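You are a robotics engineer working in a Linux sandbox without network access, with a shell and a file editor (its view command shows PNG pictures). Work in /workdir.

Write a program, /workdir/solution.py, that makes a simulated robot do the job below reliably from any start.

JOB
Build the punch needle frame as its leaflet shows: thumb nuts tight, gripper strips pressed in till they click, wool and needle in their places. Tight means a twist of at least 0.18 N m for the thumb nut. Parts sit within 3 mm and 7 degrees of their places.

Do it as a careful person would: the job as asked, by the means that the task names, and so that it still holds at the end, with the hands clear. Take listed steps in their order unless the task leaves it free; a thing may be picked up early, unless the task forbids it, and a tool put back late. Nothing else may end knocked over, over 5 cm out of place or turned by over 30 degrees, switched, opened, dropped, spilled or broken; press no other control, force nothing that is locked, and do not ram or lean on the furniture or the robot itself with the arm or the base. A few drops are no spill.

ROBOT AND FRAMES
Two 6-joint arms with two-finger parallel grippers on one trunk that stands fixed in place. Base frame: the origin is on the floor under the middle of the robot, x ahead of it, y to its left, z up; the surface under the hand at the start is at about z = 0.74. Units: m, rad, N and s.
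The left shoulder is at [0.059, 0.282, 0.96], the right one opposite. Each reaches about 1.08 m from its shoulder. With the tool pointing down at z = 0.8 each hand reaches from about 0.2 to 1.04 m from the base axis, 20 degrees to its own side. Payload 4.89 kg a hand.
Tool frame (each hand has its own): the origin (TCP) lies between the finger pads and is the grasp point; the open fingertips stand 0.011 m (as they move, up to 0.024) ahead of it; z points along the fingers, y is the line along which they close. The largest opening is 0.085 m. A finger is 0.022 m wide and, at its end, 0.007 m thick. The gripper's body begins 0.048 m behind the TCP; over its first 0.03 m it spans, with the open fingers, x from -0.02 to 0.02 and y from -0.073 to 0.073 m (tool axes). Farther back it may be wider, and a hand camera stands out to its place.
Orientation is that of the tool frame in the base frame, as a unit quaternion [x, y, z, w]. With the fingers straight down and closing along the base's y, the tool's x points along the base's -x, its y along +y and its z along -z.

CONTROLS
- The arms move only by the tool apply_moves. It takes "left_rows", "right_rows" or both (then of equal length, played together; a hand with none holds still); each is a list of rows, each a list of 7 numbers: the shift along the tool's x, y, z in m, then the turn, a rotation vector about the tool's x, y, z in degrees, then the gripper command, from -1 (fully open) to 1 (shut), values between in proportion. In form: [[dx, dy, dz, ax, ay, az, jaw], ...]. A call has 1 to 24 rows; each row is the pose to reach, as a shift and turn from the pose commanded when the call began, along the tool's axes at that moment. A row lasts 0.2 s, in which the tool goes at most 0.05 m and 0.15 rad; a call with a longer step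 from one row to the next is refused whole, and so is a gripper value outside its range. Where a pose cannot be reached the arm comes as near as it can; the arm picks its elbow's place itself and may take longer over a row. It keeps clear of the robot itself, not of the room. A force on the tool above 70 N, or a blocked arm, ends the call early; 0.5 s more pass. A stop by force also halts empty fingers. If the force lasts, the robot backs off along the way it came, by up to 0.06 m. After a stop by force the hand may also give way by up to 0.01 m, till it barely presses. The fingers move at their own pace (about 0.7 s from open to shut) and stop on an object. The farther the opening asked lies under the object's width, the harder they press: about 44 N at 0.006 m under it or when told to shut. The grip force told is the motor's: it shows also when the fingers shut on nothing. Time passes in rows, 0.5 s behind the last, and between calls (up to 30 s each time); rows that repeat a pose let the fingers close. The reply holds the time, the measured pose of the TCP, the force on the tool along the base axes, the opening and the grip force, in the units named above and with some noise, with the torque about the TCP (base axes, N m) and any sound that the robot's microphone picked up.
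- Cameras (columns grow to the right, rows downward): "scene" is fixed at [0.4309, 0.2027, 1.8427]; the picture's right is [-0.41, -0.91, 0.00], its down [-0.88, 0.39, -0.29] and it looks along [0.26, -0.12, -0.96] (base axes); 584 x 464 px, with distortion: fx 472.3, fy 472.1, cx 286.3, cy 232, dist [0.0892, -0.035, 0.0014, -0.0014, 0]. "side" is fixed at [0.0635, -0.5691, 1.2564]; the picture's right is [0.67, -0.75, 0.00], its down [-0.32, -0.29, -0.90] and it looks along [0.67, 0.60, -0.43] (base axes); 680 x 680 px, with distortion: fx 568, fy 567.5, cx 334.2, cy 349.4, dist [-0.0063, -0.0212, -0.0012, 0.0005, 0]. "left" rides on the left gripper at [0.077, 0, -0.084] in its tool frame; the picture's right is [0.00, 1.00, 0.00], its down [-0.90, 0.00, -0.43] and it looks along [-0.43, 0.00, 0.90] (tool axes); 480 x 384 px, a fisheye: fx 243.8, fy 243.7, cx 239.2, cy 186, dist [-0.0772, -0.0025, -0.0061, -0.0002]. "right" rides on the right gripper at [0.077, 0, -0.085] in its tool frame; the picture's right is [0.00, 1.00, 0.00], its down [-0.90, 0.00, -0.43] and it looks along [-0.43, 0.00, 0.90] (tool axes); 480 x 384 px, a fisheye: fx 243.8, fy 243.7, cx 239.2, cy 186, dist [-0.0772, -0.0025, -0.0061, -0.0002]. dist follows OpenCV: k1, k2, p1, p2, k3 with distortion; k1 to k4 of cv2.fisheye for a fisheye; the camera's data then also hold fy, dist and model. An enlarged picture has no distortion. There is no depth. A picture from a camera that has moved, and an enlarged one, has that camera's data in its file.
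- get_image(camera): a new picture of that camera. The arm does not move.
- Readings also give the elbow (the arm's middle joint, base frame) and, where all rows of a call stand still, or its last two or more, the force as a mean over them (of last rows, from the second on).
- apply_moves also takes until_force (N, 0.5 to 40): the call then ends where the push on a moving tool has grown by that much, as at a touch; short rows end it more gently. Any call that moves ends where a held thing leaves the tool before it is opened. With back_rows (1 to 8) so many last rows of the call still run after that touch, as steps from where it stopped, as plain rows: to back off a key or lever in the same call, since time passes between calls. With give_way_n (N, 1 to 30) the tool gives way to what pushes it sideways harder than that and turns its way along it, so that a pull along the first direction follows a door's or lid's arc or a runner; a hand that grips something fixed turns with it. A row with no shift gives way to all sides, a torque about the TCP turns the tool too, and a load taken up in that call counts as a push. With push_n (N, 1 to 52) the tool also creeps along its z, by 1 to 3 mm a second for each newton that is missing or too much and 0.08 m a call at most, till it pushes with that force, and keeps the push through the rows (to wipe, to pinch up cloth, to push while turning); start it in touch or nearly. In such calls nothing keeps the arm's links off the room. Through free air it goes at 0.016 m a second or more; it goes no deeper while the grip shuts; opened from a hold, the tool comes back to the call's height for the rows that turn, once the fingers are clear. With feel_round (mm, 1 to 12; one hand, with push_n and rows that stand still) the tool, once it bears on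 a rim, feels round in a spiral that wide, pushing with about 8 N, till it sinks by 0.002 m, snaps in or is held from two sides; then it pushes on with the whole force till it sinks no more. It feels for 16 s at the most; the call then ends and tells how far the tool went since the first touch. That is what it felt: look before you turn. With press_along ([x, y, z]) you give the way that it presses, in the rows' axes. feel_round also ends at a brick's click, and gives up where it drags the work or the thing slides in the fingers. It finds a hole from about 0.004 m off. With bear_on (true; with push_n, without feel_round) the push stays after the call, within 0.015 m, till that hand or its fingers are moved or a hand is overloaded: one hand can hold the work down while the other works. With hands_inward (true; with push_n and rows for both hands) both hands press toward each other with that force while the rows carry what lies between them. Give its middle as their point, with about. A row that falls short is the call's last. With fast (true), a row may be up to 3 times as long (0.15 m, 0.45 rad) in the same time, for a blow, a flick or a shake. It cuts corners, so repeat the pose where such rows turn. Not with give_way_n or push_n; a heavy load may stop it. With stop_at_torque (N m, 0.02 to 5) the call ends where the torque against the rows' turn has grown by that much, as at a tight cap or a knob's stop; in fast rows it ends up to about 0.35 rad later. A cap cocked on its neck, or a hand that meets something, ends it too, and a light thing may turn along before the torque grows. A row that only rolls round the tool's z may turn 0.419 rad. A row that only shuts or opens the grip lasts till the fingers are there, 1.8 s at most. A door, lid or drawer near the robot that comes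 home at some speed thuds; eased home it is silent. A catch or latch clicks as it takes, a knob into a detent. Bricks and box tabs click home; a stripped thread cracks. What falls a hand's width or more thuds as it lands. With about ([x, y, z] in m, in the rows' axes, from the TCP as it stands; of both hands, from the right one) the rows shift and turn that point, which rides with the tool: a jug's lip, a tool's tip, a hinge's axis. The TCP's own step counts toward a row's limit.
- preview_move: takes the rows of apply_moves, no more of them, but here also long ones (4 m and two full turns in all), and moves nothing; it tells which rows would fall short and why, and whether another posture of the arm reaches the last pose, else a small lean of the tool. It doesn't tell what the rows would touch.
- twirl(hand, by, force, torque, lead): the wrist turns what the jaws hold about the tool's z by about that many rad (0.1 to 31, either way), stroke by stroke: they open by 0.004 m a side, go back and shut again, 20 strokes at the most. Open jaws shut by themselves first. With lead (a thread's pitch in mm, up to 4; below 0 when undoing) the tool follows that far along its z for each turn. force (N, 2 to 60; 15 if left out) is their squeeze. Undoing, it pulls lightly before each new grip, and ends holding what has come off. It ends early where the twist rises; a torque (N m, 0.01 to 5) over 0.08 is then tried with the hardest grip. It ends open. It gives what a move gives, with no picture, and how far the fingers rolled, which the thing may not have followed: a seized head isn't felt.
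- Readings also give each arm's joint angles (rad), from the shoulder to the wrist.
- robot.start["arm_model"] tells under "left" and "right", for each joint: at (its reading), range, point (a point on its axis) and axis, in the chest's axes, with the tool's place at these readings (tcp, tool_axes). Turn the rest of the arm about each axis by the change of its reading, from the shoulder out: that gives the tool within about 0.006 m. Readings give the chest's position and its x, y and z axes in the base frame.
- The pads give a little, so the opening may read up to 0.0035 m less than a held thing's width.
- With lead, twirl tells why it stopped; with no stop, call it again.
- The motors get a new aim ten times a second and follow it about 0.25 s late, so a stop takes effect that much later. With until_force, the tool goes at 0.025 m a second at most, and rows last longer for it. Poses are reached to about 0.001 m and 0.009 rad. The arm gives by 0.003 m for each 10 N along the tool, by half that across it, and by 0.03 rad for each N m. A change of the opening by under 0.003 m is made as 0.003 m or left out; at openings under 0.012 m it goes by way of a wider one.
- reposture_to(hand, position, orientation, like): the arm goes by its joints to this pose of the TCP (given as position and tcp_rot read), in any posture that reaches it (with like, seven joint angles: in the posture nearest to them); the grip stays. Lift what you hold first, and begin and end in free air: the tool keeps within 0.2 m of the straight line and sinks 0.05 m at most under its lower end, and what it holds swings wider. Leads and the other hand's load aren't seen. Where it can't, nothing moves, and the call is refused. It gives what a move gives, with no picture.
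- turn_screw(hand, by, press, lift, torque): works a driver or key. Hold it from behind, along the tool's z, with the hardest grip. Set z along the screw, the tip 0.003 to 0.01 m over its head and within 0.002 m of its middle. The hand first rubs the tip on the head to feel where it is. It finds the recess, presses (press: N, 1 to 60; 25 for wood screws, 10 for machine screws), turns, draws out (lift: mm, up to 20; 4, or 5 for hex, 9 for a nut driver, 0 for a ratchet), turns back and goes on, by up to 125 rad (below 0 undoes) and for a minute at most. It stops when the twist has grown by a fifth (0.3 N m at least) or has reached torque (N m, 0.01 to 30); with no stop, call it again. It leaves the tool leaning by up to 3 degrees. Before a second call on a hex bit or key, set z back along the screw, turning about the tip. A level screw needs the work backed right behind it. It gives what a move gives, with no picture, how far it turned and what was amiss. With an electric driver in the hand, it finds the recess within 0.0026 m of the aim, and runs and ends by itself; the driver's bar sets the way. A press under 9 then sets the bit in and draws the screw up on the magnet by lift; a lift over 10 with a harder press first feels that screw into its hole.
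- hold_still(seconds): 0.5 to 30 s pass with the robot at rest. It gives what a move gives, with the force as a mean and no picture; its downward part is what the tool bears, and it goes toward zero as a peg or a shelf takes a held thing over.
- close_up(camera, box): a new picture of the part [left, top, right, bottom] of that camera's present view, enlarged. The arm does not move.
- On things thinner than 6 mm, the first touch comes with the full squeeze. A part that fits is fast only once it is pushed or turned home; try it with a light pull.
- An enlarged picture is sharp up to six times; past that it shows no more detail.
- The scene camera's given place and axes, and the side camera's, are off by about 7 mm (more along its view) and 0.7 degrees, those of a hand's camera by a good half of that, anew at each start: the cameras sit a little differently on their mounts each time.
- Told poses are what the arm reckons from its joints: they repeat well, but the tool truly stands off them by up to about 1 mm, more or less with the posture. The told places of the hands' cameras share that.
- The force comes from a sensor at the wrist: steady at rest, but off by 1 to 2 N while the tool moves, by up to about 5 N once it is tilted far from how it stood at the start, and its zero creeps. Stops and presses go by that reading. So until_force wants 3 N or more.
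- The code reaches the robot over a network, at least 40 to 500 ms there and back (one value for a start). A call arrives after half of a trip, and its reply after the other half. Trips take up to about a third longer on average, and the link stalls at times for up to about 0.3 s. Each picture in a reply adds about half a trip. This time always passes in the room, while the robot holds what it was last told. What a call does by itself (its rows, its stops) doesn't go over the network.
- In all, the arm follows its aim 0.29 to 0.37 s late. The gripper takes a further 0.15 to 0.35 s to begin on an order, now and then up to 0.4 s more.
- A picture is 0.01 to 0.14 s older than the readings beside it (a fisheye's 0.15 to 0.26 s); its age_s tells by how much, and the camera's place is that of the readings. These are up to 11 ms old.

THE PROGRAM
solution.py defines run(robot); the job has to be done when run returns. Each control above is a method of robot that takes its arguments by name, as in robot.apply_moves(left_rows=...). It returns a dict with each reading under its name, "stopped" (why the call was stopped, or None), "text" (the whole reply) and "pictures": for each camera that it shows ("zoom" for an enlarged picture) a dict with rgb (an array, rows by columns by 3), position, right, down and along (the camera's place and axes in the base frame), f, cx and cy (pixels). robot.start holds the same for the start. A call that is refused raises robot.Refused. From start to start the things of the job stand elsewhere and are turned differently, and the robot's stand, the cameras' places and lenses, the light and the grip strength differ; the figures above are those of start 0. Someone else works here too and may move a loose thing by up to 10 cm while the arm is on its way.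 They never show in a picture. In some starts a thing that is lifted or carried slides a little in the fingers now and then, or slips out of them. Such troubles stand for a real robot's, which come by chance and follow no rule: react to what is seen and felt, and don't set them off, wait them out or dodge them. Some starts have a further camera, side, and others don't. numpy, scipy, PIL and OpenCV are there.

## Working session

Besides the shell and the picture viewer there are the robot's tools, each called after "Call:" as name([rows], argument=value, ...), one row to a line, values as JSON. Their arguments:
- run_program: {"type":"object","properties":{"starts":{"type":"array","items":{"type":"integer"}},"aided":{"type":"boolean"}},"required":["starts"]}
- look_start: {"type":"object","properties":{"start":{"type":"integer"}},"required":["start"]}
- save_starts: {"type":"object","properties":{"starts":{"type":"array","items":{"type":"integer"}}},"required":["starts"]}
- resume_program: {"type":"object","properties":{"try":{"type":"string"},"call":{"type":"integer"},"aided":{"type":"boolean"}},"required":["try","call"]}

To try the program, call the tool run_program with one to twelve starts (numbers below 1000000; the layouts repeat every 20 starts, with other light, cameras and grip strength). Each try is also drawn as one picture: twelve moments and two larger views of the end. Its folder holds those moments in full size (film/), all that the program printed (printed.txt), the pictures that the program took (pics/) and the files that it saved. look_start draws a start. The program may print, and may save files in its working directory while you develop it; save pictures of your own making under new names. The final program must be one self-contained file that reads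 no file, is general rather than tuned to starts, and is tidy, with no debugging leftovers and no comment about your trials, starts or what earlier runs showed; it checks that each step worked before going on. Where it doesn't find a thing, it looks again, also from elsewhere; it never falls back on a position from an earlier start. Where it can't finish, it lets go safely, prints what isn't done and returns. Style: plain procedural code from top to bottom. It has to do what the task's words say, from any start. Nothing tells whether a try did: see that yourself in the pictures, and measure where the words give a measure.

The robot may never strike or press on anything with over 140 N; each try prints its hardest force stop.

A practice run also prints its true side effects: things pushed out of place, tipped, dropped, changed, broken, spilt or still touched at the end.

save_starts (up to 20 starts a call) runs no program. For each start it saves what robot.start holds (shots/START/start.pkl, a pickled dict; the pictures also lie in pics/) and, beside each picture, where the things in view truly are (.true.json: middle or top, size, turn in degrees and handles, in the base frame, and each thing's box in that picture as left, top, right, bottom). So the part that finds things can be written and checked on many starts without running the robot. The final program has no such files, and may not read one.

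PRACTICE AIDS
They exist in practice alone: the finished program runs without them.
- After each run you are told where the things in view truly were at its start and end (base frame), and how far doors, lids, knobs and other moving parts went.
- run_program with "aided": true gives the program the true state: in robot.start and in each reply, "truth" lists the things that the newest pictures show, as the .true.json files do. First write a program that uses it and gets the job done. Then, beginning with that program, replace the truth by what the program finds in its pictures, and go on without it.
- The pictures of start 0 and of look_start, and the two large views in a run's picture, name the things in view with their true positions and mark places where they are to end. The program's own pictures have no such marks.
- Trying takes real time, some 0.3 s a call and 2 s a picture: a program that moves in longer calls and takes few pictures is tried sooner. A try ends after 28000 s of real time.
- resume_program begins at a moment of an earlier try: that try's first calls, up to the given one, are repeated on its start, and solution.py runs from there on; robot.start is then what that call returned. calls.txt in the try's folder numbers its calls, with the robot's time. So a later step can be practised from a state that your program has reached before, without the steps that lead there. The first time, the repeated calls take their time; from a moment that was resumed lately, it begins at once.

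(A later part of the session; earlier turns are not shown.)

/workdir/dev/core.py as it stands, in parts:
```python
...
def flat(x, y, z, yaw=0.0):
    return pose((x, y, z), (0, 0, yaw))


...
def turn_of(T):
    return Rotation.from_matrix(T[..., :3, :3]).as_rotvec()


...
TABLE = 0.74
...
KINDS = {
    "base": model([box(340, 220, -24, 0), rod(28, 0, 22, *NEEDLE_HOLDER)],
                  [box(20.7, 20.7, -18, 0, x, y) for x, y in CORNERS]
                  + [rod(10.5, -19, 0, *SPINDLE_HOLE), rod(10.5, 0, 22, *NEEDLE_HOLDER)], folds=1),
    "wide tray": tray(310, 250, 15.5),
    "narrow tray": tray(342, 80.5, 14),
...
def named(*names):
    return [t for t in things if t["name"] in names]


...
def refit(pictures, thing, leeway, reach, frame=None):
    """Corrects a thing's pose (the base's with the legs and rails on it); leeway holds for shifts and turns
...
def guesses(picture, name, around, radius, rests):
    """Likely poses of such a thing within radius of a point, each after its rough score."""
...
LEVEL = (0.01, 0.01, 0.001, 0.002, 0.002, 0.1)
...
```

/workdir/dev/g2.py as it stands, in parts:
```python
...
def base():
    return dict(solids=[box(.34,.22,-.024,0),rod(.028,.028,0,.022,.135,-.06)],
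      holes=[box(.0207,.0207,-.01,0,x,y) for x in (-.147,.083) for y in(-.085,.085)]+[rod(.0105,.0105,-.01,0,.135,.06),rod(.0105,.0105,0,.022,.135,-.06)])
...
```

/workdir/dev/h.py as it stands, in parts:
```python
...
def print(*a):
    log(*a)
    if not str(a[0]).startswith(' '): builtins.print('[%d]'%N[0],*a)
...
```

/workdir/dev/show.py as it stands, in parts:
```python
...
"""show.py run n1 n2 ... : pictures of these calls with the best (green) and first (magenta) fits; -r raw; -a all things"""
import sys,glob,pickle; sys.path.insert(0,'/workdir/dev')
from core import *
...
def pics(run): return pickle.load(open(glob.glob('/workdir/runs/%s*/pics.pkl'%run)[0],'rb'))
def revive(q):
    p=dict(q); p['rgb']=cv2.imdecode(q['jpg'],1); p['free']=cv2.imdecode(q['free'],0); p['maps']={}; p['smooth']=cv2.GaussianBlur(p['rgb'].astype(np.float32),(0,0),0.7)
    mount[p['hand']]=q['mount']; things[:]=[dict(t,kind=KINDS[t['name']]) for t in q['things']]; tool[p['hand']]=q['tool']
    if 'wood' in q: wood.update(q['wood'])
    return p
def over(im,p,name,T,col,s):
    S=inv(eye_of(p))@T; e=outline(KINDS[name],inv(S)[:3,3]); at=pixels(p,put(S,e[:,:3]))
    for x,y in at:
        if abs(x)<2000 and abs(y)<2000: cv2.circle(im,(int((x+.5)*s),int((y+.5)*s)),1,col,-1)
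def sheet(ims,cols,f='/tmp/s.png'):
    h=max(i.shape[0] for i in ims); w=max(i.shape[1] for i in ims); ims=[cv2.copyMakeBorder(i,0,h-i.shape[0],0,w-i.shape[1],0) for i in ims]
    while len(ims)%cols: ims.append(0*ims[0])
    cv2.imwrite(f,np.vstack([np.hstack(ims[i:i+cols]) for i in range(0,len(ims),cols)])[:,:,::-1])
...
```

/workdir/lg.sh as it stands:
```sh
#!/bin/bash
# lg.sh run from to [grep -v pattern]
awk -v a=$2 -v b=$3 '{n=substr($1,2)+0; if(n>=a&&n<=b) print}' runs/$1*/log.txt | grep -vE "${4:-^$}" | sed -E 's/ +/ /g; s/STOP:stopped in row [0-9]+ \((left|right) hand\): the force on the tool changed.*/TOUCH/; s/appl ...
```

```bash
cd /workdir && f(){ echo "## $1"; W=${4:-140} ./lg.sh 021_start$1 $2 $3 'trim|check_base|Setback|take_aim' | sed 's/{.until_force.: [0-9.]*}/u/; s/M \[[^]]*\] //; s/{.push_n.: 10, .feel_round.: 3}/FR/; s/STOP:stopped in row [0-9]* ([a-z]* hand)://' | grep -vE "^\S+ \. (left|right) u "; }; f 64 660 728 210; f 65 755 785 210; f 69 30 88 230; f 60 305 317
```

```text
## 64
[660] fit take_hold short strip 0.90 d [-0.4 -0. 0.1] [0 0 0] at [ 624.5 -295.1 753.1] 
[665] closed w 16.0 g 25 [-0.7, 0.1, -0.1]
[667] fit check_grip short strip 0.64 d [-0.7 0. 0. ] [0 0 1] at [ 624.9 -295.1 802.8] 
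[667] fit check_grip short strip 0.86 d [-0.1 -0.1 0.9] [0 3 3] at [ 625. -295.1 801.9] 
[669] fit check_grip short strip 0.88 d [-0.1 0.1 0. ] [0 0 0] at [543.7 40.8 878.8] 
[676] closed w 11.9 g 24 [1.2, 2.8, -2.0]
[680] fit check_grip short strip 0.80 d [0.8 0.1 0. ] [0 0 0] at [544.2 40.6 879.4] 
[683] fit check_grip short strip 0.76 d [-0.2 -0.1 0.1] [0 0 0] at [700.8 161.5 878.6] 
[683] fit check_grip short strip 0.84 d [-4. 0. -1.1] [ 0 -51 0] at [705.2 161.5 879.7] 
[689] lower short strip short 4.5
[690] . left FR p [733.3 161.3 888.5] F [-1.6, 0.1, 1.5] w 11.9 g 24  it sank and bears again, or is held from two sides; t
[692] fit check_grip short strip 0.61 d [-0.4 -0.1 0. ] [0 0 0] at [704.2 161.2 858. ] 
[692] fit check_grip short strip 0.81 d [ 3.7 0. -0.8] [ 0 -32 -1] at [700.8 161.3 859. ] 
[692] felt round 7.2
[695] fit check_grip short strip 0.81 d [-0.1 -0.1 0. ] [0 0 0] at [702.2 160.6 877.7] 
[700] lower short strip short 7.4
[701] . left FR p [729.2 161.4 888. ] F [0.1, -0.6, 2.1] w 11.9 g 24  it sank and bears again, or is held from two sides; the 
[703] fit check_grip short strip 0.81 d [-0.4 0.1 0. ] [0 0 0] at [696.4 161.2 859.3] 
[703] felt round 6.5
[706] fit check_grip short strip 0.93 d [0.7 0. 0. ] [0 0 0] at [699.3 160.9 877.3] 
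[712] lower short strip short 6.9
[713] . left FR p [732.3 161.3 888. ] F [0.3, 0.2, 1.6] w 11.9 g 24  it sank and bears again, or is held from two sides; th
[715] fit check_grip short strip 0.83 d [-0.4 0.2 0. ] [0 0 1] at [700.2 161.3 859. ] 
[715] felt round 6.8
[718] fit check_grip short strip 0.95 d [ 0.2 -0. 0. ] [0 0 0] at [699.8 161. 876.8] 
[724] lower short strip short 6.3
[725] . left FR p [733.3 161.5 887.8] F [-0.7, 0.8, 2.0] w 11.9 g 24  it sank and bears again, or is held from two sides; t
[727] fit check_grip short strip 0.83 d [ 0. -0.3 0. ] [ 0 0 -1] at [700.1 161.3 859.1] 
[727] felt round 6.2
[728] ! the short strip does not go in
## 65
[757] . left {'push_n': 22} p [630.5 24.7 895.4] F [-3.9, 2.0, 22.6] w 0.0 g 35 
[758] . left {} p [630.6 24.7 895.7] F [-1.2, 0.4, 8.7] w 0.0 g 35 
[759] . left {'push_n': 36} p [630.7 24.8 895.1] F [-6.1, 3.0, 35.4] w 0.0 g 35 
[760] . left {} p [630.7 24.8 895.3] F [0.4, -0.2, 14.4] w 0.0 g 34 
[761] . left {'push_n': 50} p [630.8 24.7 895. ] F [-9.1, 4.9, 49.6] w 0.0 g 35 
[762] . left {} p [630.7 24.8 895.2] F [-1.1, 0.3, 20.5] w 0.0 g 35 
[767] . left {'push_n': 22} p [659. 23.8 893.4] F [-4.0, 1.6, 22.3] w 0.0 g 35 
[768] . left {} p [659.1 23.8 893.7] F [-1.3, 0.0, 8.4] w 0.0 g 35 
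[769] . left {'push_n': 36} p [659.1 24.2 893.2] F [-6.9, 3.5, 36.8] w 0.0 g 35 
[770] . left {} p [659.1 24.2 893.4] F [-2.7, 1.0, 14.7] w 0.0 g 35 
[771] . left {'push_n': 50} p [659.2 24.2 893.1] F [-9.3, 5.1, 50.9] w 0.0 g 35 
[772] . left {} p [659.2 24.2 893.4] F [-3.2, 1.4, 18.7] w 0.0 g 35 
[779] . left {'push_n': 22} p [602. 24.8 897.2] F [-4.0, 2.2, 23.0] w 0.0 g 34 
[780] . left {} p [602. 24.8 897.5] F [-1.2, 0.4, 8.5] w 0.0 g 35 
[781] . left {'push_n': 36} p [602.1 24.7 897. ] F [-6.4, 3.6, 37.9] w 0.0 g 35 
[782] . left {} p [602.1 24.7 897.2] F [-2.0, 1.1, 13.1] w 0.0 g 35 
[783] . left {'push_n': 50} p [602.2 24.6 896.9] F [-8.3, 5.0, 48.7] w 0.0 g 35 
[784] . left {} p [602.2 24.6 897.1] F [-2.5, 1.7, 18.1] w 0.0 g 35 
[785] ! the short strip does not click in
## 69
[30] left [-1.3 -3.5 -9.3] [-3.4 -7.9 0.3]
[30] right [0.8 0.5 2.2] [ 1.8 -1.1 3.4]
[30] survey [('base', 0.84), ('wide tray', 0.87), ('narrow tray', 0.72), ('wide tray', 0.78), ('wool', 0.84), ('nut', 0.89), ('nut', 0.86), ('nut', 0.95), ('nut', 0.79), ('long strip', 0.96), ('long strip', 0.97), ('short strip', 
[30] CHECKPOINT 0 155s
[30] == 0 spindle
[35] fit examine spindle 0.68 d [ 2.3 2.1 -0.5] [0 0 7] at [844.5 -94.3 749.1] 
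[35] fit examine spindle 0.75 d [-0. -0.1 -2.1] [-3 1 -7] at [844.5 -94.5 747. ] 
[35] plan spindle left cost 0.53 lean 15 open 22 grasp [ 3.2 0. 81.8] 2s
[39] fit take_hold spindle 0.97 d [-0.2 0.1 0.1] [-1 0 0] at [844.3 -94.2 747.1] 
[42] closed w 10.0 g 21 [0.4, -1.3, -1.0]
[44] fit check_grip spindle 0.57 d [ 0. 1.1 -0. ] [-1 0 1] at [844.5 -93.2 797. ] 
[44] fit check_grip spindle 0.91 d [-1.8 0.1 -0.3] [ 1 -1 -1] at [846.1 -93.7 797.7] 
[46] fit check_grip spindle 0.96 d [-0.1 -0.1 -0. ] [0 0 0] at [841.3 75.5 784.3] 
[51] lower spindle short 17.0
[52] . left FR p [835.8 72.7 842.1] F [2.9, 2.7, 6.9] w 10.0 g 22 the left tool went since the first touch: [-0.0013, -0.0024, -0.0014]
[54] felt round 15.7
[57] fit check_grip spindle 0.72 d [-0.1 0.5 -0. ] [0 0 0] at [840.9 75.4 784.3] 
[57] fit check_grip spindle 0.79 d [ 1.4 0. -0.4] [ -1 -36 1] at [841. 75.4 784.4] 
[62] lower spindle short 15.5
[63] . left FR p [842.7 75.9 840.2] F [-0.9, -1.1, 7.3] w 10.0 g 21 the left tool went since the first touch: [0.0024, 0.0009, -0.0017]
[65] felt round 13.6
[68] fit check_grip spindle 0.71 d [0.8 0.1 0. ] [0 0 0] at [841.3 76.2 783.8] 
[68] fit check_grip spindle 0.80 d [ 1.4 -0. -3.9] [0 3 0] at [838.9 76.2 787.3] 
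[73] lower spindle short 16.4
[74] . left FR p [844.4 75.9 838. ] F [-1.4, -3.1, 5.5] w 10.0 g 21 the left tool went since the first touch: [0.0012, 0.0015, -0.002]
[76] felt round 14.6
[79] fit check_grip spindle 0.74 d [ 0.6 -0.3 0. ] [0 0 0] at [842.1 77.8 784.2] 
[79] fit check_grip spindle 0.77 d [-0.3 -0. -2.2] [ 1 35 -2] at [840.4 77.7 786.5] 
[84] lower spindle short 14.6
[85] . left FR p [845.9 75.1 835.7] F [-0.1, -1.6, 7.1] w 10.0 g 21 the left tool went since the first touch: [0.0016, 0.0002, -0.002]
[87] felt round 12.3
[88] ! the spindle does not go in
## 60
[308] fit examine nut 0.91 d [ 0.5 0.6 -0.4] [0 0 0] at [622.9 197.2 745.6] 
[308] plan nut left cost 0.03 lean 0 open 39 grasp [-0. 0. 29.6] 1s
[311] fit take_hold nut 0.93 d [ 0.3 0.1 -0.2] [0 0 0] at [623.2 197.3 745.4] 
[317] ! the fingers missed the nut
[317] closed w 39.2 g 0 [-0.6, 0.3, -0.1]
```

```bash
cd /workdir && W=170 ./lg.sh 021_start60 311 328 | cut -c1-170; sed -n '314,319p' runs/021_start60/calls.txt; W=170 ./lg.sh 019_start41 440 458;  W=170 ./lg.sh 021_start69 316 330; W=170 ./lg.sh 021_start68 715 726
```

```text
[311] fit take_hold nut 0.93 d [ 0.3 0.1 -0.2] [0 0 0] at [623.2 197.3 745.4] 
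[314] trim [-0.5 0.5 -0.1] [ 0. -4. -0.] -> [ 0.6 0.3 -0.1] [ 0. -4. -0.]
[315] . left {'until_force': 5.0} p [623.1 197.6 775.1] F [-0.5, 0.3, -0.2] M [-0.04, -0.06, 0.01] w 39.2 g 0 
[317] ! the fingers missed the nut
[317] closed w 39.2 g 0 [-0.6, 0.3, -0.1]
[317] Setback: the fingers missed the nut.
[318] . left {'until_force': 8} p [622.7 197.5 909.9] F [-1.1, 0.8, -0.6] M [-0.1, -0.15, -0.01] w 39.2 g 0 
[320] fit check_base base 0.92 d [ 1. 0.2 -0. ] [0 0 3] at [798. 59.9 764.3] 
[320] == 9 nut
[324] fit examine nut 0.93 d [ 0.5 -0.2 -0.4] [0 0 0] at [637.2 106.2 745.5] 
[324] plan nut left cost 0.67 lean 15 open 39 grasp [-5.1 0. 29. ] 1s
[327] fit take_hold nut 0.90 d [1.2 0. 0. ] [0 0 0] at [638.5 106.2 745.6] 
314 605.6 s apply_moves
315 608.6 s apply_moves
316 610.5 s apply_moves
317 612.2 s apply_moves
318 618.5 s apply_moves
319 621.0 s apply_moves
[440] fit examine long rail 0.45 d [ 3.9 -0. -0.4] [ 0 0 -1] at [714.8 542.5 766.9] 
[440] fit examine long rail 0.46 d [ 0.5 -0.3 2.2] [-54 -35 4] at [715.6 541.7 769.2] 
[440] plan long rail left cost 0.10 lean 0 open 42 grasp [-0. 0. 26.4] 1s
[443] fit take_hold long rail 0.60 d [ 0.8 -0.9 0. ] [ 0 0 -8] at [715.6 541.7 766.9] 
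[446] trim [-0.1 0.4 -0.4] [ 2. -0.1 -1.7] -> [-0.5 0.1 -0.6] [ 2. -0.1 -1.7]
[447] . left {'until_force': 5.0} p [715.2 541.4 792.9] F [-0.4, -0.2, 0.7] M [0.03, -0.06, 0.0] w 41.6 g 0 
[449] ! the fingers missed the long rail
[449] closed w 41.6 g 0 [-0.1, -0.6, 0.6]
[449] Setback: the fingers missed the long rail.
[450] . hold_still right {'seconds': 0.5} p [ 379.1 -559.3 1100. ] F [0.9, 1.1, -0.7] M [-0.16, 0.13, 0.01] w 38.0 g 0 
[451] . left {'until_force': 8} p [714.7 541.4 910.4] F [-0.4, -0.4, -0.4] M [0.06, -0.06, -0.03] w 41.6 g 0 
[453] fit check_base base 0.92 d [-0.3 0.6 0.2] [0 0 1] at [756.2 160.2 764.2] 
[453] == 6 long rail
[457] fit examine long rail 0.41 d [-0.6 0.2 -1. ] [0 0 5] at [715. 541.9 766. ] 
[457] fit examine long rail 0.41 d [-0.5 -0.1 -2.3] [ 7 -22 15] at [715.3 541.6 764.7] 
[457] ! the long rail is not where it was seen
[457] Setback: the long rail is not where it was seen.
[458] . hold_still right {'seconds': 0.5} p [ 379.2 -559.3 1100. ] F [1.1, 1.1, -0.8] M [-0.16, 0.17, 0.01] w 38.0 g 0 
[317] fit check_base base 0.85 d [-1.2 0.3 0. ] [ 0 0 -3] at [780.9 210.5 764.7] 
[317] fit confirm long rail 0.82 d [ 0.5 0.4 -0.1] [0 0 5] at [866.3 243.2 839.1] 
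[317] confirm 0.82 0.6 0.1 0.3
[317] CHECKPOINT 6 1011s
[317] == 6 long rail
[321] fit examine long rail 0.92 d [0.1 0.4 0.4] [0 0 0] at [743. 621.2 746.2] 
[321] plan long rail left cost 0.10 lean 0 open 42 grasp [-0. 0. 30.4] 1s
[324] fit take_hold long rail 0.98 d [ 0.4 -0. -0.1] [0 0 0] at [743.3 621.1 746.1] 
[327] trim [-0.5 0.3 1.1] [-1.8 6. 0.3] -> [ 0.1 0.3 -0.3] [ 2. -2.1 0.3]
[328] . left {'until_force': 5.0} p [743.7 621.8 782.2] F [0.0, -0.7, 2.0] M [0.07, 0.01, 0.01] w 41.6 g 0 TOUCH
[328] ! the fingers met something on their way to the long rail
[328] Setback: the fingers met something on their way to the long rail.
[329] . left {'until_force': 8} p [743.2 620.9 910.1] F [-0.4, -1.3, 0.3] M [0.17, -0.06, -0.02] w 41.6 g 0 
[716] trim [ 0.9 -1.2 0.8] [ 0.6 -5.6 -5.9] -> [-0.7 1. 0.4] [-7.5 -1.8 4.2]
[717] . right {'until_force': 5.0} p [749.8 156.9 889.8] F [0.9, 0.6, -1.2] M [-0.07, 0.03, 0.02] w 12.2 g 27 TOUCH
[717] lower short strip short 2.7
[718] . right {'push_n': 10, 'feel_round': 3} p [750.8 156.9 885.1] F [0.4, 0.7, 1.0] M [-0.06, -0.03, 0.0] w 12.2 g 28 STOP:stopped in row 5 (right hand): it sank and be
[719] . right {'until_force': 5.0} p [750.8 156.7 885. ] F [-0.3, 0.5, 3.9] M [-0.08, -0.01, 0.01] w 12.2 g 27 
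[720] fit check_grip short strip 0.96 d [0.1 0.6 0. ] [ 0 0 -2] at [783.9 158. 852.5] 
[720] felt round -1.4
[723] ! the right hand has no clear way
[723] Setback: the right hand has no clear way.
[726] fit check_base base 0.85 d [-0.2 1.1 -0.6] [0 0 2] at [789.2 10.9 763.8] 
[726] == 14 short strip
```

```bash
cd /workdir && python3 - <<'E'
import sys; sys.path.insert(0,'/workdir/dev')
from show import *
ims=[]
for run,ns in (('021_start60',(311,319)),('019_start41',(438,443)),('021_start69',(324,335))):
  P=pics(run)
  for n in ns:
    q=min(P,key=lambda q:abs(q['n']-n)); p=revive(q); im=p['rgb'].copy()
    for t in things:
        if 'tray' in t['name'] or (t['name']=='nut'): over(im,p,t['name'],t['pose'],(0,255,255),1)
    for name in {f[0] for f in q['fits']}-{'base'}:
        F=[f for f in q['fits'] if f[0]==name]; over(im,p,name,max(F,key=lambda f:f[2])[1],(0,255,0),1)
    cv2.putText(im,'%s %d'%(run,q['n']),(4,16),0,0.6,(255,255,0),2); ims.append(im)
sheet(ims,3)
E
```

```text
(no output)
```

View /tmp/s.png

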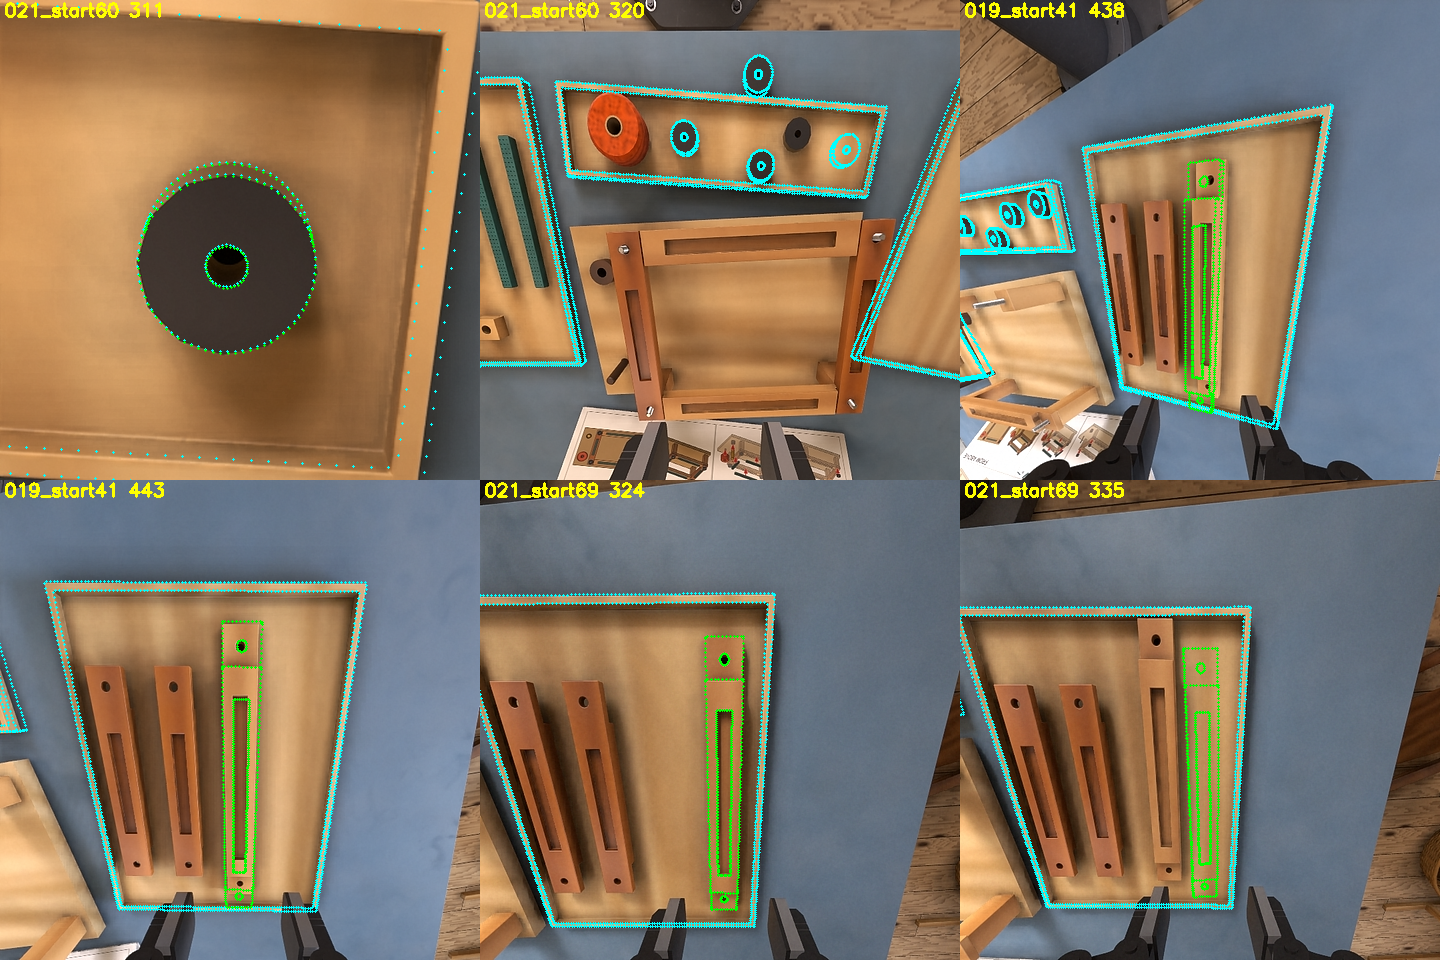

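```bash
cd /workdir
cat > /tmp/q.py <<'E'
import sys; sys.path.insert(0,'/workdir/dev')
from show import *
np.set_printoptions(precision=0,suppress=True)
P=pics('021_start66'); q=[q for q in P if 'find_trays' in q['by']][0]; p=revive(q); base=named('base')[0]
pt=np.r_[base['pose'][:2,3]+[-.06,-.33],TABLE]
for s,T in guesses(p,'wide tray',pt,.14,KINDS['wide tray']['rests']):
    t=dict(name='wide tray',kind=KINDS['wide tray'],pose=T); sc=refit([p],t,LEVEL,.005); print(round(s,2),T[:2,3]*1e3,np.degrees(turn_of(T)[2]).round(),round(sc,2),t['pose'][:3,3]*1e3,np.degrees(turn_of(t['pose'])[2]).round())
t=dict(name='wide tray',kind=KINDS['wide tray'],pose=flat(.662,-.163,TABLE,.07)); sc=refit([p],t,LEVEL,.005); print(sc,t['pose'][:3,3]*1e3)
E
python3 /tmp/q.py; grep -h survey runs/021*/log.txt | grep -oE "tray', [0-9.]+" | cut -c8- | paste - - - | tr '\n' '|'
```

```text
0.88 [ 676. -165.] 3.0 0.53 [ 674. -162.  741.] 3.0
0.7 [ 652. -165.] 3.0 0.61 [ 657. -163.  740.] 3.0
0.68 [ 676. -129.] 177.0 0.29 [ 673. -125.  740.] 179.0
0.67 [ 670. -159.] 177.0 0.57 [ 664. -161.  740.] -178.0
0.65 [ 628. -165.] 3.0 0.41 [ 628. -165.  740.] 3.0
0.62 [ 670. -141.] 13.0 0.34 [ 669. -146.  740.] 11.0
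0.6 [ 664. -111.] 5.0 0.52 [ 664. -112.  740.] 3.0
0.59 [ 706. -165.] 3.0 0.28 [ 706. -162.  740.] 5.0
0.55 [ 604. -165.] 5.0 0.42 [ 610. -166.  740.] 3.0
0.54 [ 730. -159.] 5.0 0.31 [ 734. -159.  740.] 3.0
0.8728913132762889 [ 662. -163.  740.]
0.91	0.93	1.0|0.92	0.9	1.0|0.92	0.87	1.0|0.56	0.85	0.97|0.93	0.85	1.0|0.87	0.72	0.78|0.9	0.82	0.95|0.91	0.94	1.0|0.93	0.86	1.0|0.78	0.93	1.0|0.77	0.95	1.0|
```

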